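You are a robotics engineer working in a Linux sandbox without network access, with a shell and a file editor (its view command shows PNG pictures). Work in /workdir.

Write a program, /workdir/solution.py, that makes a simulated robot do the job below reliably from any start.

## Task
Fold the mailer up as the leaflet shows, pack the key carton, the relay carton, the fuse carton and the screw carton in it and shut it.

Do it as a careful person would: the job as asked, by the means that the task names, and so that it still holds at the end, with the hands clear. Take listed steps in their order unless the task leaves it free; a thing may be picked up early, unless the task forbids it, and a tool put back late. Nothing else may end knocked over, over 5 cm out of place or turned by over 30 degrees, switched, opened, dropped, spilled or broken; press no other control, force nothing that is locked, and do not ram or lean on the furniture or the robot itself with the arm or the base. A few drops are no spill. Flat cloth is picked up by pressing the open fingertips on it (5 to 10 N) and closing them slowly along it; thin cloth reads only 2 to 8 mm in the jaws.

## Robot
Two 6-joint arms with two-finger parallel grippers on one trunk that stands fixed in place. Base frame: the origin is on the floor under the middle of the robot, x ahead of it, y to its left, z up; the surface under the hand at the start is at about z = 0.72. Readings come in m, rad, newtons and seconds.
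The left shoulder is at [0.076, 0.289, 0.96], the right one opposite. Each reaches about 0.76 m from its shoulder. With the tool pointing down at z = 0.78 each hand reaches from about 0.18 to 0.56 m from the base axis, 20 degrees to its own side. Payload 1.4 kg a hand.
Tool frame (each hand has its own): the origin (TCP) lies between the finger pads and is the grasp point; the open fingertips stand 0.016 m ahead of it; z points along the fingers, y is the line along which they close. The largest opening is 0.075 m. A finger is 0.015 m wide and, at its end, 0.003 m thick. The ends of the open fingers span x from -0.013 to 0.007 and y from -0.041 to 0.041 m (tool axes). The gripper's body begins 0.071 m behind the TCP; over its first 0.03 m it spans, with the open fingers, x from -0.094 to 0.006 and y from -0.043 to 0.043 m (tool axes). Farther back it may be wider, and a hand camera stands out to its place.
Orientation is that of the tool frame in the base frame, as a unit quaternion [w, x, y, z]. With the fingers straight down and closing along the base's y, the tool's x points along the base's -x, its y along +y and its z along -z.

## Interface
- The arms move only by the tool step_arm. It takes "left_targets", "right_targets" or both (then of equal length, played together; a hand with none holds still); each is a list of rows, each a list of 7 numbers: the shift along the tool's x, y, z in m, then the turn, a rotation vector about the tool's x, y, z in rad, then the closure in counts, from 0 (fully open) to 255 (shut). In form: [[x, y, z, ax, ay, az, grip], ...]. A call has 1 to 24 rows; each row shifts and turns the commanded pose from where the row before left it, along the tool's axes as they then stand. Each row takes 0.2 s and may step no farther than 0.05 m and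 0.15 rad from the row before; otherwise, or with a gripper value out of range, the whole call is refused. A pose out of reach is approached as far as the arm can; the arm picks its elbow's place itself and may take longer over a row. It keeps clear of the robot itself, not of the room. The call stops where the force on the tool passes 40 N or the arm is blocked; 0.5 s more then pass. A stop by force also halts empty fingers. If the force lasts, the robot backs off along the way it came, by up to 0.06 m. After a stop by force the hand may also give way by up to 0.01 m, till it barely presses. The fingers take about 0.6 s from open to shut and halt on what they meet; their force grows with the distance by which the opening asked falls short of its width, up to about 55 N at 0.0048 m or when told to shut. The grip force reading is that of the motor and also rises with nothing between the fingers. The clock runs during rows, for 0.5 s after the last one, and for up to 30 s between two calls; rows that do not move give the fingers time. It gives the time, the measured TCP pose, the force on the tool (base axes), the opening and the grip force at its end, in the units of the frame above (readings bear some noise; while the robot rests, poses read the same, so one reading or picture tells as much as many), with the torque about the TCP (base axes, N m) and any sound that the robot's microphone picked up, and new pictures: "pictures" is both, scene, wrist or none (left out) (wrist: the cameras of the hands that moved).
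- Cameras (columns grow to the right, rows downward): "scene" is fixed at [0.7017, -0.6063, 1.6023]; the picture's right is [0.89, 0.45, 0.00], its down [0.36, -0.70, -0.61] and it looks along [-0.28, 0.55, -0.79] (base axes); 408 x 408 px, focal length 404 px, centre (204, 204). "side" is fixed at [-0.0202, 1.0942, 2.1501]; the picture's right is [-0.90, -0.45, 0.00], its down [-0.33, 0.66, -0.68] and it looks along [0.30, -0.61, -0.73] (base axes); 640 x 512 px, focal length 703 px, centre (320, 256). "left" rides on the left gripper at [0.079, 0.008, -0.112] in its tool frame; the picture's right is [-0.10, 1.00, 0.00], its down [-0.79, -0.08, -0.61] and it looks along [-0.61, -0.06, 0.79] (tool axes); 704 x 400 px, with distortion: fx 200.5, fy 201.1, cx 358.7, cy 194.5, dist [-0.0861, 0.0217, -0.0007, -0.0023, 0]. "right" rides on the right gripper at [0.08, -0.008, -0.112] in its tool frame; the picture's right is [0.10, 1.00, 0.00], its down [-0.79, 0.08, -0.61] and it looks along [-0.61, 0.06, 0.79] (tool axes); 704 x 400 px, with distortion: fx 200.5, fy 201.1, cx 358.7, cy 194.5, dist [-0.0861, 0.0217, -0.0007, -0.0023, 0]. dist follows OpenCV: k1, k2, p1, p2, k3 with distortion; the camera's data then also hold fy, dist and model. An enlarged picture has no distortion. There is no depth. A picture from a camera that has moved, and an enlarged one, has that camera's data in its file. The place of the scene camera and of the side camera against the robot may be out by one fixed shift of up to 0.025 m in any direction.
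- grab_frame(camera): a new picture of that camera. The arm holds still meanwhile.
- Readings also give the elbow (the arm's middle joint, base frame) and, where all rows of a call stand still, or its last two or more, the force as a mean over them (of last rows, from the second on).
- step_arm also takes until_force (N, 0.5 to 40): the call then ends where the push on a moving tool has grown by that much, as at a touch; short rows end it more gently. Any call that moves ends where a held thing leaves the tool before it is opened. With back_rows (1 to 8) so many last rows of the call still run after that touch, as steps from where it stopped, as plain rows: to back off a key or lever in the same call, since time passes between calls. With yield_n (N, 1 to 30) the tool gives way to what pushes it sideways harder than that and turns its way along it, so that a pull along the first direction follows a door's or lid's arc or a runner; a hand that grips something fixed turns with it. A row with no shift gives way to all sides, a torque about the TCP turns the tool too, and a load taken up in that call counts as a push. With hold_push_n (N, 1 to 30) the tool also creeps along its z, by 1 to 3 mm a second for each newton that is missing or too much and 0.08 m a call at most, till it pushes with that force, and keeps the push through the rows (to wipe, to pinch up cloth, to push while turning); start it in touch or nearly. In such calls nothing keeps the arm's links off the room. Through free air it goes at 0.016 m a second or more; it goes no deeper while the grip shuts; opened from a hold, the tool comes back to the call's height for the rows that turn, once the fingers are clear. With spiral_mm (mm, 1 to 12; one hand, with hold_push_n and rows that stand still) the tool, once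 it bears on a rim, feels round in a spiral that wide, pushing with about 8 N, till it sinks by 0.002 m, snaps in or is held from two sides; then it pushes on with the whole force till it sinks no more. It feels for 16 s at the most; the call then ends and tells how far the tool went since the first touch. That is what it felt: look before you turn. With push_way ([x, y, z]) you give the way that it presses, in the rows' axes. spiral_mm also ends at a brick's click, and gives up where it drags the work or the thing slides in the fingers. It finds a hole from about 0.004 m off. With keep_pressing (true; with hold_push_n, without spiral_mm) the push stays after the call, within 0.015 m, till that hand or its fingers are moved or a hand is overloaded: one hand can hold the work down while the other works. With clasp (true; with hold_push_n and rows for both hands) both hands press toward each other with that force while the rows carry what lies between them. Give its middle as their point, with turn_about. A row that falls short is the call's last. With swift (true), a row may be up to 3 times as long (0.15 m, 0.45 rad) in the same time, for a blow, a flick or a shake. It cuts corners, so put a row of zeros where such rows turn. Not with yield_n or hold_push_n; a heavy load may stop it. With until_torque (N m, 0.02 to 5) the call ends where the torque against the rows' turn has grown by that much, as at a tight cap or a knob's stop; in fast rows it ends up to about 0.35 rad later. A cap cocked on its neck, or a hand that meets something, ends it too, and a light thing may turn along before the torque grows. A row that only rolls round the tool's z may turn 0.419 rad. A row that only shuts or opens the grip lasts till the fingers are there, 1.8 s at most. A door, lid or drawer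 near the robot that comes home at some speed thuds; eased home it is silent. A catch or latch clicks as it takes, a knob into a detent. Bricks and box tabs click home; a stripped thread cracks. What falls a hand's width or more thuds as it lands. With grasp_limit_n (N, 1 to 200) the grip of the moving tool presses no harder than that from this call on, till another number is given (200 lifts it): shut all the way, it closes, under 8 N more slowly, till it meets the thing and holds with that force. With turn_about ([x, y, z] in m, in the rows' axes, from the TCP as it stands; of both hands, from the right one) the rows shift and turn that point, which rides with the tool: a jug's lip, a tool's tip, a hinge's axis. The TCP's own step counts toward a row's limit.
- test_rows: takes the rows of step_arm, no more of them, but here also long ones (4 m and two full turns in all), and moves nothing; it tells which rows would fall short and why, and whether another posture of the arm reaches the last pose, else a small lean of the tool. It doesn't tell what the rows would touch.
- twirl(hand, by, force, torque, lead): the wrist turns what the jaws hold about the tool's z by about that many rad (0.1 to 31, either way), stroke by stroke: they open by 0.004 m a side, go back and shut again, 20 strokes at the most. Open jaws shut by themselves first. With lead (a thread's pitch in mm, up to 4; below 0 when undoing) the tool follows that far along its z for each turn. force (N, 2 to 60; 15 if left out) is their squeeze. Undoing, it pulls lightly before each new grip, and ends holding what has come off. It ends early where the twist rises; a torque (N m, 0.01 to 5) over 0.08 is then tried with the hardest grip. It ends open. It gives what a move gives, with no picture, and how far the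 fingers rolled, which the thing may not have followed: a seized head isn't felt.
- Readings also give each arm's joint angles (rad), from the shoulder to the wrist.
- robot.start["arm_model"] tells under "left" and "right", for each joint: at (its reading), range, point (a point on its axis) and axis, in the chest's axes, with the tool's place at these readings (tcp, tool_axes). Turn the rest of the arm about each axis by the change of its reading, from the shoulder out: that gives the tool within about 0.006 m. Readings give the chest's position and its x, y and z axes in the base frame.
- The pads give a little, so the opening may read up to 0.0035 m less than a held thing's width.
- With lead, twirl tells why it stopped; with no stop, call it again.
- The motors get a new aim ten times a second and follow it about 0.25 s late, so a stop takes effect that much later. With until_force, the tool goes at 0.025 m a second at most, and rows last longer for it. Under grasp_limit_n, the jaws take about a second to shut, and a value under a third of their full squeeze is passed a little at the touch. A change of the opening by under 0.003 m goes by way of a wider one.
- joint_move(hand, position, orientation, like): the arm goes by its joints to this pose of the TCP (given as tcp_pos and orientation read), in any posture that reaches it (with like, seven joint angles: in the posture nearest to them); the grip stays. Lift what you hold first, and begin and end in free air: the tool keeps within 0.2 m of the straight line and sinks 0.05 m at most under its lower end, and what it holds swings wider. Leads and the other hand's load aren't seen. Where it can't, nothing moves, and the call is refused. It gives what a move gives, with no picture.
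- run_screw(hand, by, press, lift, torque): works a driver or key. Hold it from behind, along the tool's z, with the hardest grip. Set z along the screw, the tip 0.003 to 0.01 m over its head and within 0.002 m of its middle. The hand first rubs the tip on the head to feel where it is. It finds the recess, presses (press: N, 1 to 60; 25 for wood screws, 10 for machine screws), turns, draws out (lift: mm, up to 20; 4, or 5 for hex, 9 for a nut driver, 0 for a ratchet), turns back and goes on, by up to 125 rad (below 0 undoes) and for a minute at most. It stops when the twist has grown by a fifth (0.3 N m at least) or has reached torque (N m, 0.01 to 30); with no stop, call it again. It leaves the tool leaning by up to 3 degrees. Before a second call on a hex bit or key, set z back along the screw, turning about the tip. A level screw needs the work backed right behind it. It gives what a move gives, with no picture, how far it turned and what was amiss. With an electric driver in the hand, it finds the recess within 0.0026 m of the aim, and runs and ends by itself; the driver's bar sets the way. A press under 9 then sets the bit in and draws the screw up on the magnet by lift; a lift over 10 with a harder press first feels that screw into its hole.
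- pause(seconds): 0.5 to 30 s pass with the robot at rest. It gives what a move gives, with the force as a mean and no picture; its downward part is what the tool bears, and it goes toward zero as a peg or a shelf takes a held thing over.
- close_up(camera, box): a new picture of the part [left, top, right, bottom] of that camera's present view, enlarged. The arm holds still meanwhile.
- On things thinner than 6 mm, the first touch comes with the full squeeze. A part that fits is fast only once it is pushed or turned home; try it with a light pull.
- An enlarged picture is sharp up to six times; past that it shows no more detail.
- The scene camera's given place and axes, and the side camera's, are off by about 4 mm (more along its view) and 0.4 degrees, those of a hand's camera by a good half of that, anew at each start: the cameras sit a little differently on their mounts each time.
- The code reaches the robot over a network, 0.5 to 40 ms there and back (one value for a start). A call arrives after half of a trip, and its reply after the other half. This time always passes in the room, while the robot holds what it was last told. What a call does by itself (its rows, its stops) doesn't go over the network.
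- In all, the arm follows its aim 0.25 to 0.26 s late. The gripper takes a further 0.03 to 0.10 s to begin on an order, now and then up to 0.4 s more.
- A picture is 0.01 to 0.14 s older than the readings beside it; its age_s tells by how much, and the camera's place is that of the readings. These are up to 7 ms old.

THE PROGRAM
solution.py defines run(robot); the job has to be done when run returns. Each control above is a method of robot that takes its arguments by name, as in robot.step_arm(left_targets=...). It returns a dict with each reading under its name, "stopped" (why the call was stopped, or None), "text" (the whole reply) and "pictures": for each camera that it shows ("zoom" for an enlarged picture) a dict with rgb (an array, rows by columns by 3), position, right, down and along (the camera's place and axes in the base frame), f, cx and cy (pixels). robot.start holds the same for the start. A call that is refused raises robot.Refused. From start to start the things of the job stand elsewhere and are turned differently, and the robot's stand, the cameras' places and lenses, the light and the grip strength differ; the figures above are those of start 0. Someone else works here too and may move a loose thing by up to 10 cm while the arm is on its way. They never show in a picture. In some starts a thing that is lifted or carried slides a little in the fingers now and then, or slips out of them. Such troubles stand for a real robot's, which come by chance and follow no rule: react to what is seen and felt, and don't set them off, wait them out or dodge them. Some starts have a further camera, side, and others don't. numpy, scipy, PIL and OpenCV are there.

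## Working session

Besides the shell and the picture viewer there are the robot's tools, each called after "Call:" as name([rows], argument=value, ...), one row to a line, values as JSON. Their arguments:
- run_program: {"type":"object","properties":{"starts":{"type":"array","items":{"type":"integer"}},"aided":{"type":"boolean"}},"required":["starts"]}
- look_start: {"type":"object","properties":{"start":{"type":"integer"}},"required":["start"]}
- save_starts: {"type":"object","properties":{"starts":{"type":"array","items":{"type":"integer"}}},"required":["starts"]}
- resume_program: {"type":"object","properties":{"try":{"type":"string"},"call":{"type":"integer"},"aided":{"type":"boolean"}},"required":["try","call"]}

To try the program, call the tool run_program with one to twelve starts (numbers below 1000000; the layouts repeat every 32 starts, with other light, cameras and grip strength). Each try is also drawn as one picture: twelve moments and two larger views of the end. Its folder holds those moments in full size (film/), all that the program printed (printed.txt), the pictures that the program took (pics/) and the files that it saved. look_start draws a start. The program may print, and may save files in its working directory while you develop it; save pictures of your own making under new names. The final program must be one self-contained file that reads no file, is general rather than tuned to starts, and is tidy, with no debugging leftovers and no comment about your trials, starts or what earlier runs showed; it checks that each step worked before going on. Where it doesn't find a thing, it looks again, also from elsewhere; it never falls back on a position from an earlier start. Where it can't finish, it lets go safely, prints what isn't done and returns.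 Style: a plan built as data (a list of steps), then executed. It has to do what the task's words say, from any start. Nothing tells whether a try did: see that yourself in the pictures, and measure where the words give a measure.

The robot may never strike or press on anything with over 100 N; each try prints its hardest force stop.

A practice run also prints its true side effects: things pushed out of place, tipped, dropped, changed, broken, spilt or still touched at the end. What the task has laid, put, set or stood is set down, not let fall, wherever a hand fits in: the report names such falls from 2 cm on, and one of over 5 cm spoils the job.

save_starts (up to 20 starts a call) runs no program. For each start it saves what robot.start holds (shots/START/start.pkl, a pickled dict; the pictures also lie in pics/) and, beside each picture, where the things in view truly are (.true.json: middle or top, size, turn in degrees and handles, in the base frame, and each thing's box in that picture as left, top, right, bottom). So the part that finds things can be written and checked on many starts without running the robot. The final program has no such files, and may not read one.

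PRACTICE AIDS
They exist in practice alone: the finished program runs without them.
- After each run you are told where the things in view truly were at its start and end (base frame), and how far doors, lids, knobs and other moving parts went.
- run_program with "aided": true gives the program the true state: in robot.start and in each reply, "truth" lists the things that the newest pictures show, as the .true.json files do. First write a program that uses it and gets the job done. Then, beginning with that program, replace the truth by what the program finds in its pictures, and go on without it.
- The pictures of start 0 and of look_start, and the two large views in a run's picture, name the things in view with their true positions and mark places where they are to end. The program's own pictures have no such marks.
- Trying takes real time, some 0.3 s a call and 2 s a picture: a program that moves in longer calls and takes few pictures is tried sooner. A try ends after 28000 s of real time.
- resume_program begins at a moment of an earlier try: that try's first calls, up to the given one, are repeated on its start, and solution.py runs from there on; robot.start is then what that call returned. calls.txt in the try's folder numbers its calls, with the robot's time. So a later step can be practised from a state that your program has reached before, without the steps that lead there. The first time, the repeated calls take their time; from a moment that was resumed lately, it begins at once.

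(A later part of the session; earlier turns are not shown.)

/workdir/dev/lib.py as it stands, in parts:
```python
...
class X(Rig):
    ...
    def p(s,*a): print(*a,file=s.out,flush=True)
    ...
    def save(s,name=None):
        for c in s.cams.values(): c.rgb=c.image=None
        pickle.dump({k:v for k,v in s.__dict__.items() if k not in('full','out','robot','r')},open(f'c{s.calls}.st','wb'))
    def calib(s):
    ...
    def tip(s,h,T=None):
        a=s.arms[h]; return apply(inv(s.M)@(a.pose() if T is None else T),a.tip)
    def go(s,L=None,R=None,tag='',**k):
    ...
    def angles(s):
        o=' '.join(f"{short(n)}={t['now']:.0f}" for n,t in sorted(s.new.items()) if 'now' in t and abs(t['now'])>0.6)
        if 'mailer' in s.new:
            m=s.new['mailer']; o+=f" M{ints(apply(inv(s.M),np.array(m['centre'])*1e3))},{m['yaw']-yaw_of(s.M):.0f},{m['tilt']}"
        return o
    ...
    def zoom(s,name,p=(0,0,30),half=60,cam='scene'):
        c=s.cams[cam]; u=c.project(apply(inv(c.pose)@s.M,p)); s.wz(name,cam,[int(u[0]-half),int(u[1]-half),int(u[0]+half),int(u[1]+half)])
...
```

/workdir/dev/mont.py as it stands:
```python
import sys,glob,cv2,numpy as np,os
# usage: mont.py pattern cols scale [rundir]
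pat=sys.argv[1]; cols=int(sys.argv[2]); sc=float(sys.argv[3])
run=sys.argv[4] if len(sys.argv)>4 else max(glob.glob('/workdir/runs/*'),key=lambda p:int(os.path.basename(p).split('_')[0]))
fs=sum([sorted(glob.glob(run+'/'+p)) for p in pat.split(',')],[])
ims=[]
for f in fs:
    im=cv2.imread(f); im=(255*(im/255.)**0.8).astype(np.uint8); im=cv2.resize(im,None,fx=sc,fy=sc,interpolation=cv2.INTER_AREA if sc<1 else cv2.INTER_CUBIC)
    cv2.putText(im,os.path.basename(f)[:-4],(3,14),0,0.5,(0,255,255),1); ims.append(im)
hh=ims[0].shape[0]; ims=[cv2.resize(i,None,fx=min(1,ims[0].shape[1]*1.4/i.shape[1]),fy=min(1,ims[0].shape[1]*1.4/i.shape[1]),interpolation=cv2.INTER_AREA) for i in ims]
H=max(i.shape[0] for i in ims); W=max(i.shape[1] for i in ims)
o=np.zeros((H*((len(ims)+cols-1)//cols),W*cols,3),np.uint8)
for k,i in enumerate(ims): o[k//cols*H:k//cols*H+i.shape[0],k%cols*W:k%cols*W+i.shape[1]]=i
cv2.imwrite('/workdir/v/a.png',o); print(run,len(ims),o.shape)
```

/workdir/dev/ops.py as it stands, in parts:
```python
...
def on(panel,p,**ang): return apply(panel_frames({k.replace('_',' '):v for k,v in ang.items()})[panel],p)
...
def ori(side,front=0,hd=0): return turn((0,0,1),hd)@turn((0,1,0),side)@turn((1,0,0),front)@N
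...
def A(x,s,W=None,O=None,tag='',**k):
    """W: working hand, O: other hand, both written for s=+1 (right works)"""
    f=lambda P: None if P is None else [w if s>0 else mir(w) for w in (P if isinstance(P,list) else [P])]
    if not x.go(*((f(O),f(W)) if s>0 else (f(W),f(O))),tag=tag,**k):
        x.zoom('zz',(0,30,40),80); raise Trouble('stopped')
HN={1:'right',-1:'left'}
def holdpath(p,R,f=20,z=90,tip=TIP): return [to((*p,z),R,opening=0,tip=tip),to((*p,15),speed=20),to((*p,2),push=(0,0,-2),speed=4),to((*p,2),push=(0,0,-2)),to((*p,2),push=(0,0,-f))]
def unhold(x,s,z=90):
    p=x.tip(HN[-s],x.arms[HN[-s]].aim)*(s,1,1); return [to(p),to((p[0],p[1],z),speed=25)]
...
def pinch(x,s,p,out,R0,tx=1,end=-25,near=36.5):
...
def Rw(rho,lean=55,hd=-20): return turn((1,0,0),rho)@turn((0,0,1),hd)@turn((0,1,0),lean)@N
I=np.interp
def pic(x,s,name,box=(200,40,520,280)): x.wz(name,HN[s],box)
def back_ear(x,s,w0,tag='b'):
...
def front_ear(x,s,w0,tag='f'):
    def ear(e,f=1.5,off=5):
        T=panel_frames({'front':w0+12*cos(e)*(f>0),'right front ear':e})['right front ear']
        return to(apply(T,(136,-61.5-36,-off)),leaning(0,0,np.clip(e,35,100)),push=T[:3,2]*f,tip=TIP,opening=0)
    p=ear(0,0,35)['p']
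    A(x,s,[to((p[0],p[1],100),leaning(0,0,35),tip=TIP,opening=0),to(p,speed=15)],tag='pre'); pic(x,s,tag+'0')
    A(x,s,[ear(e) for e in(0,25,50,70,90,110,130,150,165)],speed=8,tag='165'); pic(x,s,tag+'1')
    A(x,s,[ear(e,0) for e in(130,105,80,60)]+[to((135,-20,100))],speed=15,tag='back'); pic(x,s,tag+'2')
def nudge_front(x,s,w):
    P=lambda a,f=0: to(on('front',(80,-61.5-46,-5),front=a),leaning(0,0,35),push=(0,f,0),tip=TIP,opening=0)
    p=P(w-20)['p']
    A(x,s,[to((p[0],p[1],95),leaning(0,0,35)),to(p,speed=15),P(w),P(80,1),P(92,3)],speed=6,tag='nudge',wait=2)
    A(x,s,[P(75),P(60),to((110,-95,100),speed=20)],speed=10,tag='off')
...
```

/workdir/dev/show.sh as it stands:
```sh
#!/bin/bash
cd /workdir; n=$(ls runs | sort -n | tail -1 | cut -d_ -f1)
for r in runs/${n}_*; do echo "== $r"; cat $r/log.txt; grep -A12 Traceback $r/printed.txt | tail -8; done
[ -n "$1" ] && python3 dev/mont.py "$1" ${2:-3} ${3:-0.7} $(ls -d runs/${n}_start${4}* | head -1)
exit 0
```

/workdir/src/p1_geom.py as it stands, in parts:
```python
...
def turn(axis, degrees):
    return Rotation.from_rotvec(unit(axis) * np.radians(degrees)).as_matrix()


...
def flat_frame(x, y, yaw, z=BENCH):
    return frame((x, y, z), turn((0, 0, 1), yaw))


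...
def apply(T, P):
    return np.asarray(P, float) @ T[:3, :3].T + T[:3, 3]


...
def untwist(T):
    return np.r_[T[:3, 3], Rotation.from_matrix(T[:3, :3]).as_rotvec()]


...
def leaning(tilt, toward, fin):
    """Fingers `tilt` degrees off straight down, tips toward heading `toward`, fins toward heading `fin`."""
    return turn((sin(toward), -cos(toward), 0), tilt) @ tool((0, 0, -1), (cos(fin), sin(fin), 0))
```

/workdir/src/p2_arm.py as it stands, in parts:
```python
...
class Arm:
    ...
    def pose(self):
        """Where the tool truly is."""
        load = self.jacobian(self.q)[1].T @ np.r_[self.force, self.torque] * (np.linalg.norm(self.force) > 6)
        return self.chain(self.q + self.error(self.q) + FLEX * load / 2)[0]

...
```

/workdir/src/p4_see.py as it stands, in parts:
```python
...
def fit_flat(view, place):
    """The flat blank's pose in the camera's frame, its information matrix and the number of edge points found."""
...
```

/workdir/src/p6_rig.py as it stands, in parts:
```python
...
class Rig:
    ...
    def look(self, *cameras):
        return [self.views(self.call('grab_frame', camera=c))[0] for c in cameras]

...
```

```bash
cd /workdir; cat >> dev/ops.py <<'E'
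def TM(x): m=x.th['mailer']; return flat_frame(*np.array(m['centre'][:2])*1e3,m['yaw'])
def anchor(x): x.D=x.M@inv(TM(x))
def follow(x): x.M=x.D@TM(x)
def here(x,s): return x.tip(HN[s],x.arms[HN[s]].aim)*(s,1,1)
def front_wall(x,s,tag='a'):
    A(x,s,to((50,-60,100),leaning(0,0,180)),to((-190,20,130),N),tag='to')
    pinch(x,s,(40,-53),-90,leaning(0,0,180),end=-36,near=34)
    A(x,s,to((60,-134,40),leaning(12,90,180),tip=(1,37.5,16)),holdpath((-65,25),leaning(32,15,90)),tag='hold',wait=2)
    A(x,s,to((60,-130,4),speed=8),tag='low'); pic(x,s,tag+'0')
    def arc(a,f=3.5,rad=0,lean=12):
        P=np.array([-63*cos(a)+2,63*sin(a)-12]) if a<=90 else np.array([-50*cos(a)-1.4*sin(a),1.4+50*sin(a)-1.4*cos(a)])
        return to((60,-61.5+P[0],P[1]),push=(0,f*sin(a)+rad*cos(a),f*cos(a)-rad*sin(a)))
    A(x,s,[arc(15,0,5),arc(25,3,4),arc(35,3,3),arc(45,3.5,2),arc(55),arc(65)],speed=5,tag='65')
    A(x,s,[arc(a,I(a,(90,170),(4,8))) for a in(80,90,105,120,135,150,165,176)],speed=8,tag='176',wait=2); pic(x,s,tag+'1')
    A(x,s,[arc(a,0) for a in(160,140,120,100,80)]+[to((60,-95,49)),to((60,-95,110))],speed=15,tag='back'); pic(x,s,tag+'2')
def back_wall(x,s,tag='b'):
    A(x,s,[to((150,-20,140),N,tip=TIP),to((150,100,120),leaning(25,90,90))],unhold(x,-s*-1)+[to((-130,0,130),ori(-15))],tag='off')
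    pinch(x,s,(82,197),0,leaning(25,90,90),tx=6,end=-28)
    A(x,s,to((165,190,50),Rw(0),tip=(1,-39,16),opening=75),holdpath((-88,-36),ori(-30,10,0)),tag='hold',wait=2)
    A(x,s,[to((165,190,30)),to((160,190,3),speed=6)],tag='down',wait=2)
    A(x,s,[to((97,190,3),push=(-1,0,0),speed=3)],tag='in')
    def b(th,f=1.5,X=97): return to(on('back',(X,190,-2),back=th),Rw(th*.55,55+th/10,min(0,-20+th/5)),push=(0,-f*sin(th),f*cos(th)))
    A(x,s,[b(a) for a in(10,20,30,45,60,75,90,100)],speed=12,tag='100'); x.zoom(tag+'0',(0,60,60),80)
    A(x,s,[b(a,0) for a in(90,75,60,45,38)]+[to(on('back',(190,190,-8),back=38))],speed=25,tag='back'); x.zoom(tag+'1',(0,60,60),80)
def ears(x,s,wb,wf,tag):
    back_ear(x,s,wb,tag+'b'); front_ear(x,s,wf,tag+'f')
E
cat > solution.py <<'E'
import sys; sys.path.insert(0,'/workdir/dev')
from ops import *
def run(robot):
    x=X(robot); x.calib(); anchor(x)
    front_wall(x,1); follow(x)
    back_wall(x,1); follow(x)
    A(x,1,O=unhold(x,1,40)+holdpath((-70,-10),ori(-25,5),z=40),tag='hold')
    ears(x,1,40,86,'c'); follow(x)
    A(x,-1,[to(here(x,-1)),to((70,-10,110)),to((150,0,120),ori(20))],tag='off')
    A(x,-1,O=[to((-50,0,110))]+holdpath((-35,0),ori(-15,5),z=110),tag='hold')
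    ears(x,-1,38,80,'d'); follow(x)
    nudge_front(x,-1,76)
    A(x,-1,to((130,0,130),N),unhold(x,-1,110)+[to((-160,0,110),N)],tag='off'); x.zoom('e0',(0,30,40),70); follow(x)
    pinch(x,1,(161,0),0,N,end=-33)
    A(x,1,to((150,0,130),ori(0,10))); pic(x,1,'e1')
E
```

```text
(no output)
```

Call:
run_program(starts=[28,4,16], aided=true)

```text
start 28: the program ran to its end; ended at 198 s after 83 calls; force stops 0; side effects: none; picture: runs/043_start28/film.png
truly, at the start (base frame, m): mailer middle [0.373, -0.12, 0.721], turned -91.0 degrees; key carton middle [0.305, 0.154, 0.728], turned -101.0 degrees; mailer inside top [0.377, -0.12, 0.723], turned -91.0 degrees; relay carton middle [0.5, 0.094, 0.73], turned -6.0 degrees; fuse carton middle [0.466, -0.332, 0.728], turned -17.0 degrees; screw carton middle [0.334, -0.416, 0.728], turned -169.0 degrees; mailer left front ear middle [0.283, 0.009, 0.721], turned to -0.0 degrees (shut 90.0, open 0.0); mailer left outer wall middle [0.375, 0.015, 0.721], turned to 0.0 degrees (shut 90.0, open 0.0); mailer left wall top middle [0.376, 0.05, 0.721], turned to 0.0 degrees (shut 90.0, open 0.0); mailer right front ear middle [0.28, -0.246, 0.721], turned to -0.0 degrees (shut 90.0, open 0.0); mailer front wall middle [0.28, -0.119, 0.721], turned to 0.0 degrees (shut 90.0, open 0.0); mailer right outer wall middle [0.371, -0.255, 0.721], turned to 0.0 degrees (shut 90.0, open 0.0); mailer left inner wall middle [0.376, 0.084, 0.721], turned to 0.0 degrees (shut 90.0, open 0.0); mailer right wall top middle [0.371, -0.29, 0.721], turned to 0.0 degrees (shut 90.0, open 0.0); mailer right inner wall middle [0.37, -0.324, 0.721], turned to 0.0 degrees (shut 90.0, open 0.0); mailer right back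 ear middle [0.463, -0.249, 0.721], turned to 0.0 degrees (shut 90.0, open 0.0)
truly, at the end (base frame, m): mailer middle [0.361, -0.125, 0.722], turned -97.0 degrees; key carton middle [0.305, 0.154, 0.728], turned -101.0 degrees; mailer inside top [0.365, -0.125, 0.723], turned -97.0 degrees; relay carton middle [0.5, 0.094, 0.73], turned -6.0 degrees; fuse carton middle [0.466, -0.332, 0.728], turned -17.0 degrees; screw carton middle [0.334, -0.416, 0.728], turned -169.0 degrees; mailer left back ear middle [0.451, -0.032, 0.759], turned to 83.7 degrees (shut 90.0, open 0.0); mailer right inner wall middle [0.336, -0.327, 0.726], turned to 8.1 degrees (shut 90.0, open 0.0); mailer left outer wall middle [0.377, 0.009, 0.722], turned to 0.2 degrees (shut 90.0, open 0.0); mailer right wall top middle [0.34, -0.293, 0.722], turned to 0.8 degrees (shut 90.0, open 0.0); mailer left wall top middle [0.381, 0.044, 0.722], turned to -0.0 degrees (shut 90.0, open 0.0); mailer right outer wall middle [0.344, -0.259, 0.721], turned to -0.0 degrees (shut 90.0, open 0.0); mailer right back ear middle [0.426, -0.236, 0.759], turned to 83.7 degrees (shut 90.0, open 0.0); mailer left inner wall middle [0.385, 0.078, 0.722], turned to -0.0 degrees (shut 90.0, open 0.0); mailer left front ear middle [0.285, 0.013, 0.724], turned to 1.2 degrees (shut 90.0, open 0.0); mailer right front ear middle [0.254, -0.24, 0.724], turned to 0.3 degrees (shut 90.0, open 0.0)
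truly, parts that move: mailer left front ear turns from 90 (shut) to 0 (open) degrees: -0 at the start, -0 to 1.4 on the way, 1.2 at the end; mailer left outer wall turns from 90 (shut) to 0 (open) degrees: 0 at the start, -0.1 to 2.5 on the way, 0.2 at the end; mailer left wall top turns from 90 (shut) to 0 (open) degrees: 0 at the start, 0 to 0 on the way, -0 at the end; mailer right front ear turns from 90 (shut) to 0 (open) degrees: -0 at the start, -0 to 0.4 on the way, 0.3 at the end; mailer front wall turns from 90 (shut) to 0 (open) degrees: 0 at the start, 0 to 6.6 on the way, 4.6 at the end; mailer right outer wall turns from 90 (shut) to 0 (open) degrees: 0 at the start, -0.1 to 0.6 on the way, -0 at the end; mailer left inner wall turns from 90 (shut) to 0 (open) degrees: 0 at the start, 0 to 0 on the way, -0 at the end; mailer right wall top turns from 90 (shut) to 0 (open) degrees: 0 at the start, 0 to 9.3 on the way, 0.8 at the end

start 4: the program crashed; ended at 38 s after 20 calls; force stops 0; side effects: none; picture: runs/043_start4/film.png
truly, at the start (base frame, m): mailer middle [0.416, -0.079, 0.721], turned -95.0 degrees; key carton middle [0.417, 0.318, 0.728], turned -143.0 degrees; mailer inside top [0.42, -0.079, 0.723], turned -95.0 degrees; relay carton middle [0.53, 0.238, 0.73], turned -26.0 degrees; fuse carton middle [0.547, -0.324, 0.728], turned 35.0 degrees; screw carton middle [0.354, -0.48, 0.728], turned -142.0 degrees; mailer left front ear middle [0.335, 0.056, 0.721], turned to -0.0 degrees (shut 90.0, open 0.0); mailer front wall middle [0.323, -0.071, 0.721], turned to 0.0 degrees (shut 90.0, open 0.0); mailer left outer wall middle [0.427, 0.056, 0.721], turned to 0.0 degrees (shut 90.0, open 0.0); mailer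 left wall top middle [0.43, 0.091, 0.721], turned to 0.0 degrees (shut 90.0, open 0.0); mailer right front ear middle [0.314, -0.198, 0.721], turned to -0.0 degrees (shut 90.0, open 0.0); mailer left inner wall middle [0.433, 0.125, 0.721], turned to 0.0 degrees (shut 90.0, open 0.0); mailer right outer wall middle [0.405, -0.213, 0.721], turned to 0.0 degrees (shut 90.0, open 0.0); mailer right wall top middle [0.402, -0.248, 0.721], turned to 0.0 degrees (shut 90.0, open 0.0); mailer right inner wall middle [0.399, -0.282, 0.721], turned to 0.0 degrees (shut 90.0, open 0.0); mailer left back ear middle [0.518, 0.041, 0.721], turned to 0.0 degrees (shut 90.0, open 0.0)
truly, at the end (base frame, m): mailer middle [0.415, -0.079, 0.722], turned -95.0 degrees; key carton middle [0.417, 0.318, 0.728], turned -143.0 degrees; mailer inside top [0.419, -0.079, 0.723], turned -95.0 degrees; relay carton middle [0.53, 0.238, 0.73], turned -26.0 degrees; fuse carton middle [0.547, -0.324, 0.728], turned 35.0 degrees; screw carton middle [0.354, -0.48, 0.728], turned -142.0 degrees; mailer front wall middle [0.323, -0.071, 0.722], turned to 0.1 degrees (shut 90.0, open 0.0); mailer right front ear middle [0.313, -0.198, 0.722], turned to 0.0 degrees (shut 90.0, open 0.0); mailer right outer wall middle [0.404, -0.213, 0.722], turned to 0.0 degrees (shut 90.0, open 0.0); mailer left inner wall middle [0.433, 0.125, 0.722], turned to -0.0 degrees (shut 90.0, open 0.0); mailer left wall top middle [0.43, 0.091, 0.722], turned to -0.0 degrees (shut 90.0, open 0.0); mailer left outer wall middle [0.427, 0.056, 0.722], turned to 0.0 degrees (shut 90.0, open 0.0); mailer right wall top middle [0.401, -0.248, 0.722], turned to -0.0 degrees (shut 90.0, open 0.0); mailer left back ear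 middle [0.518, 0.041, 0.722], turned to -0.0 degrees (shut 90.0, open 0.0); mailer left front ear middle [0.335, 0.056, 0.722], turned to 0.0 degrees (shut 90.0, open 0.0); mailer back wall middle [0.508, -0.086, 0.722], turned to -0.1 degrees (shut 90.0, open 0.0)
truly, parts that move: mailer left front ear turns from 90 (shut) to 0 (open) degrees: -0 at the start, -0 to -0 on the way, 0 at the end; mailer front wall turns from 90 (shut) to 0 (open) degrees: 0 at the start, 0 to 0.1 on the way, 0.1 at the end; mailer left outer wall turns from 90 (shut) to 0 (open) degrees: 0 at the start, 0 to 0 on the way, 0 at the end; mailer left wall top turns from 90 (shut) to 0 (open) degrees: 0 at the start, 0 to 0 on the way, -0 at the end; mailer right front ear turns from 90 (shut) to 0 (open) degrees: -0 at the start, -0 to -0 on the way, 0 at the end; mailer left inner wall turns from 90 (shut) to 0 (open) degrees: 0 at the start, 0 to 0 on the way, -0 at the end; mailer right outer wall turns from 90 (shut) to 0 (open) degrees: 0 at the start, 0 to 0 on the way, 0 at the end; mailer right wall top turns from 90 (shut) to 0 (open) degrees: 0 at the start, 0 to 0 on the way, -0 at the end
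Traceback (most recent call last):
  File "solution.py", line 5, in run
    front_wall(x,1); follow(x)
    ~~~~~~~~~~^^^^^
  File "/workdir/dev/ops.py", line 131, in front_wall
    pinch(x,s,(40,-53),-90,leaning(0,0,180),end=-36,near=34)
    ~~~~~^^^^^^^^^^^^^^^^^^^^^^^^^^^^^^^^^^^^^^^^^^^^^^^^^^^
  File "/workdir/dev/ops.py", line 59, in pinch
    A(x,s,to((*p,50)),tag='up')
    ~^^^^^^^^^^^^^^^^^^^^^^^^^^
  File "/workdir/dev/ops.py", line 42, in A
    x.zoom('zz',(0,30,40),80); raise Trouble('stopped')
                               ^^^^^^^^^^^^^^^^^^^^^^^^
lib.Trouble: stopped

start 16: the program crashed; ended at 39 s after 21 calls; force stops 0; side effects: none; picture: runs/043_start16/film.png
truly, at the start (base frame, m): mailer middle [0.346, -0.036, 0.721], turned -97.0 degrees; key carton middle [0.437, 0.283, 0.728], turned -136.0 degrees; mailer inside top [0.35, -0.036, 0.723], turned -97.0 degrees; relay carton middle [0.386, 0.44, 0.73], turned -121.0 degrees; fuse carton middle [0.222, -0.281, 0.728], turned 85.0 degrees; screw carton middle [0.35, -0.352, 0.728], turned 46.0 degrees; mailer right outer wall middle [0.329, -0.17, 0.721], turned to 0.0 degrees (shut 90.0, open 0.0); mailer right back ear middle [0.421, -0.174, 0.721], turned to 0.0 degrees (shut 90.0, open 0.0); mailer right wall top middle [0.325, -0.204, 0.721], turned to 0.0 degrees (shut 90.0, open 0.0); mailer right inner wall middle [0.32, -0.238, 0.721], turned to 0.0 degrees (shut 90.0, open 0.0); mailer back wall middle [0.439, -0.048, 0.721], turned to -0.0 degrees (shut 90.0, open 0.0); mailer right front ear middle [0.239, -0.15, 0.721], turned to -0.0 degrees (shut 90.0, open 0.0); mailer right lid wing middle [0.515, -0.174, 0.721], turned to 0.0 degrees (shut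 90.0, open 0.0); mailer front wall middle [0.254, -0.024, 0.721], turned to 0.0 degrees (shut 90.0, open 0.0); mailer lid middle [0.529, -0.059, 0.721], turned to -0.0 degrees (shut 90.0, open 0.0); mailer left front ear middle [0.272, 0.102, 0.721], turned to -0.0 degrees (shut 90.0, open 0.0)
truly, at the end (base frame, m): mailer middle [0.345, -0.036, 0.722], turned -98.0 degrees; key carton middle [0.437, 0.283, 0.728], turned -136.0 degrees; mailer inside top [0.349, -0.036, 0.723], turned -98.0 degrees; relay carton middle [0.386, 0.44, 0.73], turned -121.0 degrees; fuse carton middle [0.222, -0.281, 0.728], turned 85.0 degrees; screw carton middle [0.35, -0.352, 0.728], turned 46.0 degrees; mailer front wall middle [0.254, -0.023, 0.729], turned to 13.5 degrees (shut 90.0, open 0.0); mailer right front ear middle [0.238, -0.15, 0.729], turned to 0.2 degrees (shut 90.0, open 0.0); mailer left outer wall middle [0.363, 0.098, 0.722], turned to 0.1 degrees (shut 90.0, open 0.0); mailer left back ear middle [0.453, 0.078, 0.722], turned to -0.0 degrees (shut 90.0, open 0.0); mailer left wall top middle [0.368, 0.133, 0.722], turned to -0.1 degrees (shut 90.0, open 0.0); mailer back wall middle [0.438, -0.048, 0.722], turned to -0.1 degrees (shut 90.0, open 0.0); mailer right outer wall middle [0.327, -0.169, 0.722], turned to 0.4 degrees (shut 90.0, open 0.0); mailer left front ear middle [0.272, 0.103, 0.729], turned to 0.0 degrees (shut 90.0, open 0.0); mailer left inner wall middle [0.373, 0.167, 0.722], turned to -0.0 degrees (shut 90.0, open 0.0); mailer right wall top middle [0.323, -0.204, 0.722], turned to 0.0 degrees (shut 90.0, open 0.0)
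truly, parts that move: mailer right outer wall turns from 90 (shut) to 0 (open) degrees: 0 at the start, 0 to 0.6 on the way, 0.4 at the end; mailer right back ear turns from 90 (shut) to 0 (open) degrees: 0 at the start, 0 to 0 on the way, 0 at the end; mailer right wall top turns from 90 (shut) to 0 (open) degrees: 0 at the start, 0 to 0 on the way, 0 at the end; mailer right inner wall turns from 90 (shut) to 0 (open) degrees: 0 at the start, 0 to 0 on the way, 0 at the end; mailer back wall turns from 90 (shut) to 0 (open) degrees: -0 at the start, -0.1 to -0 on the way, -0.1 at the end; mailer right front ear turns from 90 (shut) to 0 (open) degrees: -0 at the start, -0 to 0.3 on the way, 0.2 at the end; mailer right lid wing turns from 90 (shut) to 0 (open) degrees: 0 at the start, 0 to 0 on the way, 0 at the end; mailer front wall turns from 90 (shut) to 0 (open) degrees: 0 at the start, 0 to 39.4 on the way, 13.5 at the end
Traceback (most recent call last):
  File "solution.py", line 5, in run
    front_wall(x,1); follow(x)
    ~~~~~~~~~~^^^^^
  File "/workdir/dev/ops.py", line 132, in front_wall
    A(x,s,to((60,-134,40),leaning(12,90,180),tip=(1,37.5,16)),holdpath((-65,25),leaning(32,15,90)),tag='hold',wait=2)
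    ~^^^^^^^^^^^^^^^^^^^^^^^^^^^^^^^^^^^^^^^^^^^^^^^^^^^^^^^^^^^^^^^^^^^^^^^^^^^^^^^^^^^^^^^^^^^^^^^^^^^^^^^^^^^^^^^^
  File "/workdir/dev/ops.py", line 42, in A
    x.zoom('zz',(0,30,40),80); raise Trouble('stopped')
                               ^^^^^^^^^^^^^^^^^^^^^^^^
lib.Trouble: stopped
```

```bash
cd /workdir; dev/show.sh | cut -c1-200
```

```text
== runs/043_start16
cal 0.86 [-3,-12] -2.9 off[23,-21,1,-52,-47,12] g[-4,10,-3,-3,-11,0] off[-36,-1,-19,59,29,18] g[-4,-1,8,5,-6,-1]
#13 to L[-190,20,128] e[0,0,-2] F[-1,-1,0] R[49,-61,100] e[-1,-1,0] F[2,0,1] 
#14 press R[40,-58,1] e[0,-5,-1] F[-1,2,23] 
#15 pinch R[39,-57,1] e[-1,-4,-1] F[-1,2,23] gap65.8 
#16 roll R[42,-60,1] e[2,-7,-1] F[0,-2,22] gap65.7 
#17 roll R[45,-58,-1] e[5,-5,-3] F[0,-2,19] gap59.0 
#18 open R[45,-64,5] e[5,-11,2] F[-1,-2,8] 
#19 up R[37,-55,47] e[-3,-2,-3] F[0,0,0] 
#20 hold L[-65,24,53] e[0,0,0] F[1,1,1] R[59,-131,45] e[0,0,0] F[-1,0,0]  | right hand out of reach, approached as far as the arm can: row 7 (row 7: the arm would meet the robot's body; short by 0.006
    zz F=14 M[-12,0,2],2,0
  File "solution.py", line 5, in run
    front_wall(x,1); follow(x)
    ~~~~~~~~~~^^^^^
  File "/workdir/dev/ops.py", line 132, in front_wall
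    A(x,s,to((60,-134,40),leaning(12,90,180),tip=(1,37.5,16)),holdpath((-65,25),leaning(32,15,90)),tag='hold',wait=2)
    ~^^^^^^^^^^^^^^^^^^^^^^^^^^^^^^^^^^^^^^^^^^^^^^^^^^^^^^^^^^^^^^^^^^^^^^^^^^^^^^^^^^^^^^^^^^^^^^^^^^^^^^^^^^^^^^^^
  File "/workdir/dev/ops.py", line 42, in A
    x.zoom('zz',(0,30,40),80); raise Trouble('stopped')
== runs/043_start28
cal 0.62 [1,-3] -0.7 off[22,0,-19,-31,23,-78] g[-4,-11,-6,-7,-1,4] off[-11,-4,-16,4,15,63] g[-9,-1,5,-3,12,2]
#13 to L[-190,20,130] e[0,0,0] F[-1,-2,-1] R[50,-61,100] e[0,-1,0] F[0,1,0] 
#14 press R[40,-59,1] e[0,-6,-1] F[-1,2,23] 
#15 pinch R[40,-58,2] e[0,-5,0] F[-1,1,26] gap69.9 
#16 roll R[41,-59,2] e[1,-6,0] F[-2,-2,19] gap64.6 
#17 roll R[40,-44,-13] e[0,9,-15] F[3,0,12] gap18.8 
#18 open R[42,-66,4] e[2,-13,1] F[1,-1,8] 
#19 up R[36,-53,51] e[-4,0,1] F[-1,1,-1] 
#20 hold L[-67,23,3] e[-2,-2,1] F[-1,-1,24] R[60,-134,41] e[0,0,1] F[-1,1,0] 
#21 low R[60,-133,4] e[0,-3,0] F[-1,0,1] 
    a0 F=2 M[-4,-1,1],1,0
#23 65 R[49,-59,54] e[-11,27,9] F[1,-1,0] 
#24 176 R[56,-13,2] e[-4,-2,-4] F[-1,-2,6] 
    a1 F=5 M[-4,-1,1],1,0
#26 back R[60,-95,111] e[0,0,1] F[-1,1,-1] 
    a2 F=5 M[-4,-1,1],1,0
#28 off L[-130,0,129] e[0,0,-1] F[0,-1,-1] R[150,99,119] e[0,-1,-1] F[0,0,0] 
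#29 press R[84,194,-2] e[2,-3,-4] F[0,1,21] 
#30 pinch R[83,194,-1] e[1,-3,-3] F[0,1,21] gap70.0 
#31 roll R[79,195,0] e[-3,-2,-2] F[0,-2,21] gap58.6 
#32 roll R[79,196,-3] e[-3,-1,-5] F[-2,2,20] gap49.6 
#33 open R[92,195,3] e[10,-2,0] F[1,-1,10] 
#34 up R[86,195,49] e[4,-2,-1] F[0,0,-1] 
#35 hold L[-92,-41,2] e[-4,-5,0] F[-2,-1,26] R[167,190,51] e[2,0,1] F[-1,-1,1] 
#36 down R[161,190,3] e[1,0,0] F[0,0,0] 
#37 in R[106,190,1] e[9,0,-2] F[3,3,0] 
#38 100 R[110,52,127] e[13,9,-2] F[3,3,-1] 
    b0 F=5 lbe=-3 lfe=1 low=2 lid=8 rlw=20 M[2,-14,4],-5,1
#40 back R[192,166,74] e[2,-2,1] F[-2,-2,0] 
    b1 B=31 F=5 lbe=-2 lfe=1 low=1 rlw=13 M[2,-14,1],-5,0
#42 hold L[-74,-12,3] e[-4,-2,1] F[-1,0,24] 
#43 pre R[150,99,7] e[17,1,-5] F[6,1,-2] 
    cb0 F=5 lbe=-2 lfe=1 low=1 rbe=-3 rlw=13 M[-3,-1,1],1,0
#45 165 R[64,86,27] e[0,-2,0] F[2,-2,1] 
    cb1 B=23 F=5 lbe=-2 lfe=1 low=1 rbe=162 rlw=13 M[-3,-1,1],1,0
#47 back R[142,19,101] e[2,-1,1] F[0,1,-1] 
    cb2 F=5 lbe=-2 lfe=1 low=1 rbe=84 M[-3,-1,1],1,0
#49 pre R[137,-104,35] e[1,-4,0] F[1,1,1] 
    cf0 B=24 F=5 lbe=-2 lfe=1 low=1 M[-3,-1,1],1,0
#52 165 R[70,-69,41] e[3,-13,1] F[-1,1,-1] 
    cf1 B=24 F=5 lbe=-2 lfe=1 low=1 M[-3,-1,1],1,0
#54 back R[137,-20,102] e[2,0,2] F[-1,-1,0] 
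    cf2 B=24 F=5 lbe=-2 lfe=1 low=1 rbe=84 M[-3,-1,1],1,0
#56 off L[-151,1,118] e[-1,1,-2] F[0,-2,0] 
#57 hold R[39,-4,2] e[4,-4,0] F[-1,0,21] 
#58 pre L[-153,99,8] e[-19,0,-4] F[-8,-3,3] 
    db0 B=16 F=5 lbe=-1 low=1 rbe=84 M[-3,-1,1],1,0
#60 165 L[-61,88,26] e[3,0,0] F[-2,-1,1] 
    db1 B=17 F=5 lbe=163 low=1 rbe=84 M[-3,-1,1],1,0
#62 back L[-141,21,98] e[-1,1,-2] F[1,1,-1] 
    db2 B=23 F=5 lbe=84 low=1 rbe=84 M[-3,-1,1],1,0
#64 pre L[-136,-105,30] e[0,-1,-1] F[0,1,0] 
    df0 B=23 F=5 lfe=1 low=1 rbe=84 M[-3,-1,1],1,0
#67 165 L[-68,-68,38] e[-1,-8,-2] F[2,1,-1] 
    df1 B=23 F=5 lbe=84 lfe=1 low=1 rbe=84 M[-3,-1,1],1,0
#69 back L[-136,-20,97] e[-1,0,-3] F[0,0,-1] 
    df2 B=23 F=5 lbe=84 lfe=1 low=1 rbe=84 M[-3,-1,1],1,0
#72 nudge L[-75,-41,52] e[5,25,5] F[0,-1,0] 
#73 off L[-112,-93,99] e[-2,2,-1] F[2,1,0] 
#74 off L[-132,1,130] e[-2,1,0] F[0,-3,0] R[162,-1,110] e[2,-1,0] F[0,-1,-1] 
    e0 lbe=84 lfe=1 low=1 rbe=84 M[-3,-1,2],1,0
#76 press R[166,-4,1] e[5,-4,-1] F[-5,0,23] 
#77 pinch R[167,-4,1] e[6,-4,-1] F[-1,0,22] gap65.9 
#78 roll R[167,-4,1] e[6,-4,-1] F[1,0,16] gap66.0 
#79 roll R[164,-4,-1] e[3,-4,-3] F[2,-1,19] gap63.1 
#80 open R[169,-4,3] e[8,-4,0] F[1,0,8] 
#81 up R[165,1,51] e[4,1,1] F[0,0,0] 
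#82  R[152,0,132] e[2,0,2] F[0,1,0] 
    e1 lbe=84 lfe=1 rbe=84 riw=8 rwt=1 M[-2,0,2],1,0
== runs/043_start4
cal 0.68 [-2,17] 3.5 off[-46,21,-35,101,24,8] g[-11,-13,2,-1,-4,1] off[42,-28,3,-66,-14,-8] g[-4,6,7,2,2,1]
#13 to L[-191,19,130] e[-1,-1,0] F[-1,-2,-2] R[52,-64,99] e[2,-4,-1] F[0,2,1] 
#14 press R[40,-56,6] e[0,-3,4] F[1,-1,26] 
#15 pinch R[40,-55,6] e[0,-2,4] F[1,-1,26] gap73.6 
#16 roll R[39,-42,6] e[-1,11,4] F[2,2,21] gap35.8 
#17 roll R[36,-26,-11] e[-4,27,-13] F[2,2,18] 
#18 open R[39,-58,8] e[-1,-5,5] F[1,0,11] 
#19 up R[35,-47,34] e[0,0,0] F[-2,2,0] !!room[ 0.52  1.11  1.08  1.53  1.23 -1.07]  | right hand out of reach, approached as far as the arm can: row 3 (row 3: joint 4 at its end (1 is at the shoulder)
    zz  M[17,1,2],-3,0
  File "solution.py", line 5, in run
    front_wall(x,1); follow(x)
    ~~~~~~~~~~^^^^^
  File "/workdir/dev/ops.py", line 131, in front_wall
    pinch(x,s,(40,-53),-90,leaning(0,0,180),end=-36,near=34)
    ~~~~~^^^^^^^^^^^^^^^^^^^^^^^^^^^^^^^^^^^^^^^^^^^^^^^^^^^
  File "/workdir/dev/ops.py", line 59, in pinch
    A(x,s,to((*p,50)),tag='up')
```

```bash
cd /workdir; ls runs | tr '\n' ' '; for n in 010 012 014 015 016 017; do for d in runs/${n}_*; do echo "#### $d"; cat $d/solution.py | grep -v '^import\|^from\|^def run' | tail -12 | cut -c1-260; tail -12 $d/log.txt 2>/dev/null | cut -c1-160; break; done; done
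```

```text
003_start5 004_start0 005_start0 006_start0 007_start0 008_start27 009_start27 010_start10 010_start27 011_start27 012_start27 013_start27 014_start27 015_start10 015_start27 016_start28 016_start4 017_start28 017_start4 018_start28 018_start4 019_start28 020_start28 021_start28 022_start28 023_start28 024_start28 025_start28 026_start28 027_start28 028_start28 029_start28 030_start28 031_start28 032_start28 033_start28 034_start28 035_start28 036_start28 037_start28 038_start28 039_start28 040_start28 041_start28 042_start28 043_start16 043_start28 043_start4 #### runs/010_start10
        for i in range(14):
            while True:
                p=[rng.uniform(.32,.46),sg*rng.uniform(-.03,.2),rng.uniform(.78,.86)]
                R=Rx(-sg*rng.uniform(-10,40))@Ry(rng.uniform(-25,10))@Rz(-sg*rng.uniform(-30,80))@DOWN
                q,e=x.K[h].ik(mk(p,R))
                if e<1e-3 and x.K[h].margin(q).min()>.1 and q[2]>.6: break
            r=x.go(**{h:mk(p,R)},hold=2,pic='wrist',v=0.03,w=0.1)
            shots.append((h,r))
            r=x.go(**{h:mk(p+rng.uniform(-.012,.012,3),R)},hold=2,v=0.005)
    pickle.dump(shots,open('shots.pkl','wb'))
    sys.stdout.flush()
    for i in range(45): print()
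#### runs/012_start27
    x.go(R=W([250,0,20]),tag='rel',pic='wrist')
    x.go(R=[W([200,0,10]),W([105,0,40],v=10)],tag='90')
    x.wz('z05','right',b)
    x.go(R=W([220,0,20]),tag='rel',pic='wrist')
    x.wz('z06','right',b)
    x.call('pause',seconds=20); x.look('right')
    x.save('s2')
    x.go(R=[W([140,0,25]),W([105,0,40],v=10),W([75,0,40],tool([-sd(30),0,-cd(30)],[0,1,0]),v=10)],tag='120')
    x.wz('z07','right',b)
    x.go(R=W([200,0,40]),tag='rel',pic='wrist')
    x.wz('z08','right',b)
    x.call('pause',seconds=20); x.look('right')
rel t=19.9 R[250,-1,19] e[0,-1,-1] F[0,0,1]  riw=1 M[-9,0,1],-101,0
90 t=23.0 R[106,-3,37] e[1,-3,-3] F[0,0,0] 
    z05  riw=1 M[-9,0,1],-101,0
rel t=24.6 R[222,0,19] e[2,0,-1] F[0,0,1]  riw=1 M[-9,0,1],-101,0
    z06  riw=1 M[-9,0,1],-101,0
 look  riw=1 M[-9,0,1],-101,0
SAVED s2 call 23
120 t=47.8 R[75,-2,39] e[0,-2,-1] F[1,0,1] 
    z07  riw=1 M[-9,0,1],-101,0
rel t=49.6 R[200,-1,39] e[0,-1,-1] F[0,0,-1]  riw=1 M[-9,0,1],-101,0
    z08  riw=1 M[-9,0,1],-101,0
 look  riw=1 M[-9,0,1],-101,0
#### runs/014_start27
    x.go(W([-80,0,3],F=[0,0,-14]),W([70,-129,0],F=[0,0,-2]),v=4,tag='press',hold=2)
    b=[290,110,410,190]
    x.wz('z00','right',b)
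    x.go(R=W([70,-125,0],F=[0,6,-1]),v=2,tag='push',hold=2)
    x.wz('z01','right',b)
    x.save('s1')
    b=[250,60,470,240]
    for k,aa in enumerate(((5,10),(20,),(30,45),(60,))):
        x.go(R=[W([70,-61.5-63*cd(a),63*sd(a)-1],F=[0,6*cd(a)+1.5*sd(a),-6*sd(a)+1.5*cd(a)]) for a in aa],v=5,tag=f'arc{aa}')
        x.wz(f'z1{k}','right',b)
    x.go(R=W([70,-130,50]),tag='rel',pic='wrist')
    x.save('s2')
    z01   M[0,0,1],-100,0
SAVED s1 call 6
arc(5,10) t=10.4 R[57,-90,19] e[-13,33,9] F[0,-1,-1] 
    z10   M[0,1,1],-100,0
arc(20,) t=11.8 R[53,-85,27] e[-17,36,6] F[0,-1,-1] 
    z11   M[0,1,1],-100,0
arc(30,45) t=13.9 R[59,-77,45] e[-11,29,1] F[1,0,0] 
    z12   M[0,1,1],-100,0
arc(60,) t=15.4 R[63,-71,52] e[-7,22,-2] F[0,0,-1] 
    z13   M[0,1,1],-100,0
rel t=16.8 R[69,-128,48] e[-1,2,-2] F[0,1,0]   M[0,1,1],-100,0
SAVED s2 call 15
#### runs/015_start10
        x.go(R=[W([60,-112,20],F=[0,3,0])],v=5,tag='fw');x.wz('z04','right',B)
        x.go(R=[W([60,-95,30],F=[0,1,0])],v=5,tag='fw');x.wz('z05','right',B)
        x.save('s2')
    else:
        x.go(R=W([0,0,40],tool([0,0,-1],[0,1,0]),g=0),L=W([-150,0,150]),tag='pre')
        x.go(R=W([0,0,8]),v=10,tag='low')
        x.go(R=W([0,0,3],F=[0,0,-8]),v=4,tag='press',hold=2)
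        x.go(R=W([0,40,3],F=[0,5,-8]),v=5,tag='drag',hold=2)
        x.wz('z00','right',B)
        x.go(R=W([0,40,3],tool([0,0,-1],[-sd(20),cd(20),0]),F=[0,0,-8]),w=.04,tag='turn',hold=2)
        x.wz('z01','right',B)
        x.go(R=W([0,40,40]),tag='up',pic='wrist')
push t=8.9 R[65,-126,-1] e[5,-2,-1] F[1,-10,1] 
    z01   M[0,0,1],-94,0
SAVED s1 call 6
up4 t=10.1 R[65,-125,0] e[5,-1,-4] F[1,-9,-5] 
    z02   M[0,0,1],-94,0
up12 t=11.4 R[64,-126,2] e[4,-3,-10] F[0,-6,-7] 
    z03   M[0,0,1],-94,0
fw t=12.8 R[53,-96,24] e[-7,16,4] F[0,0,-1] 
    z04   M[0,0,1],-93,0
fw t=14.4 R[57,-89,30] e[-3,6,0] F[1,-2,1] 
    z05   M[0,0,1],-93,0
SAVED s2 call 14
#### runs/016_start28
    x.go(to((-70,10,40),RL,opening=0),to((60,-130,40),R,opening=op,tip=t),tag='pre')
    x.go(to((-70,10,10)),to((60,-130,8)),speed=10,tag='low')
    x.go(to((-70,10,3),push=(0,0,-16)),to((60,-129,0),push=(0,0,-2)),speed=4,tag='press',wait=2)
    x.wz('z00','right')
    x.go(R=to((60,-124,0),push=(0,7,-1)),speed=2,tag='push',wait=2)
    x.wz('z01','right')
    x.save('s1')
    x.go(R=[to((60,-124,4),push=(0,7,1))],speed=4,tag='up4');x.wz('z02','right')
    x.go(R=[to((60,-123,12),push=(0,6,1))],speed=4,tag='up12');x.wz('z03','right')
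    x.go(R=[to((60,-112,20),push=(0,3,0))],speed=5,tag='fw');x.wz('z04','right')
    x.go(R=[to((60,-95,30),push=(0,1,0))],speed=5,tag='fw');x.wz('z05','right')
    x.save('s2')
push t=21.7 R[64,-117,2] e[4,7,2] F[3,-8,2] 
    z01  M[-3,5,1],2,0
SAVED s1 call 18
up4 t=22.6 R[64,-115,6] e[4,9,2] F[2,-5,-2] 
    z02 F=4 M[-3,5,1],3,0
up12 t=23.9 R[43,-80,22] e[-17,43,10] F[0,-1,0] 
    z03  M[-3,6,1],3,0
fw t=25.3 R[50,-87,26] e[-10,25,6] F[-1,1,-1] 
    z04  M[-3,6,1],3,0
fw t=26.8 R[56,-85,34] e[-4,10,4] F[0,0,0] 
    z05  M[-3,6,1],3,0
SAVED s2 call 26
#### runs/017_start28
    x.go(R=to((*p,8)),speed=10,tag='low')
    x.go(R=to((*p,3),push=(0,0,-18)),speed=4,tag='press',wait=2)
    x.wz('z00','right')
    x.go(R=to((*p,3),push=(0,0,-18),opening=0),tag='pinch',wait=6,grasp_limit_n=8)
    x.wz('z01','right')
    x.save('s1')
    t=(1,-(x.arms['right'].gap/2+1.5)*sy,16)
    for k,a in enumerate((-5,-15,-30,-45)):
        x.go(R=to((*p,3),R(a),push=(0,0,-18),tip=t),spin=.05,tag=f'roll{a}'); x.wz(f'z1{k}','right')
    x.save('s2')
    x.go(R=to((*p,3),push=(0,0,-10),opening=75),tag='open',wait=3)
    x.go(R=to((*p,50)),tag='up'); x.wz('z20','right')
roll-5 t=28.7 R[42,-51,1] e[2,0,-2] F[0,2,19] gap57.1 
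    z10  M[-2,1,1],1,0
roll-15 t=30.6 R[40,-40,-3] e[0,11,-6] F[0,2,12] gap28.8 
    z11  M[-3,0,2],1,0
roll-30 t=32.5 R[39,-31,-15] e[-1,21,-18] F[1,1,11] 
    z12  M[-3,-1,2],1,0
roll-45 t=34.4 R[40,-34,-23] e[0,18,-26] F[2,-1,12] 
    z13  M[-3,-1,2],1,0
SAVED s2 call 26
open t=36.0 R[42,-62,2] e[2,-11,-1] F[-1,0,9] 
up t=37.3 R[38,-53,48] e[-2,-1,-2] F[0,1,0] !!room[ 0.47  0.97  1.37  1.52  1.21 -1.27] 
    z20  M[-3,-1,2],1,0
```

```bash
cd /workdir; cat >> dev/ops.py <<'E'
def fix(x,s,tag=''):
    v=x.look(HN[s])[0]; T,info,n=fit_flat(v,x.M); M=v.pose@T; d=untwist(inv(x.M)@M); tip=x.tip(HN[s])
    x.p('    fix',tag,n,'at tip',np.round(apply(inv(x.M)@M,tip)-tip,1),np.round(np.degrees(d[3:]),1),x.angles()); 
    if n>80: x.M=M
    x.save()
def pinch(x,s,p,out,R0,tx=1,end=-25,near=36.5,help=6,P=11,slow=.02):
    R=lambda t: turn((-sin(out),cos(out),0),t)@R0
    sy=np.sign(R0[:2,1]@[cos(out),sin(out)]); u=np.array([cos(out),sin(out),0]); D=np.array((0,0,-22.)); M=x.M
    A(x,s,to((*p,45),R(3),opening=75,tip=(tx,-39*sy,16)),tag='over',wait=2); fix(x,s)
    q=np.array((*p,2.))+u*14-(0,0,1)
    A(x,s,[to(q+(0,0,7),R(4.5),tip=(tx,-25*sy,16),speed=10),to(q,push=(0,0,-2),speed=3),to(q,push=(0,0,-2)),to(q,push=D)],tag='press',wait=2)
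    A(x,s,to(q,push=D-u*help/2,opening=0),tag='pinch',wait=1,grasp_limit_n=P)
    t=(tx,-near*sy,16)
    A(x,s,to((*p,2),R(-3),push=D-u*help,tip=t),spin=slow,tag='roll')
    A(x,s,to((*p,2),R(end),push=D-u*help,tip=t),spin=.04,tag='roll')
    A(x,s,to((*p,3),push=(0,0,-10),opening=75),tag='open',wait=3,grasp_limit_n=200)
    A(x,s,[to(np.array((*p,20))+u*3,speed=12),to((*p,60),R(0))],tag='up'); x.M=M
E
cat > solution.py <<'E'
import sys; sys.path.insert(0,'/workdir/dev')
from ops import *
def run(robot):
    x=X(robot); x.calib(); anchor(x)
    def t(name,s,*a,**k):
        try:
            A(x,s,to((*a[0],110),a[2]),to((-200,-20,140),N),tag=name); pinch(x,s,*a,**k); x.pic('z'+name,HN[s]); follow(x)
            A(x,s,to((200,-20,140),N))
        except Trouble: x.go(to((-200,-20,140),N),to((200,-20,140),N),grasp_limit_n=200)
    t('ri',1,(162,0),0,N,end=-33)
    t('li',-1,(162,0),0,N,end=-33)
    t('rw',1,(74,197),0,leaning(30,90,90),tx=6,end=-28)
    t('lw',-1,(74,197),0,leaning(30,90,90),tx=6,end=-28)
    t('f',1,(40,-52),-90,leaning(0,0,180),end=-33,near=34)
E
```

```text
(no output)
```

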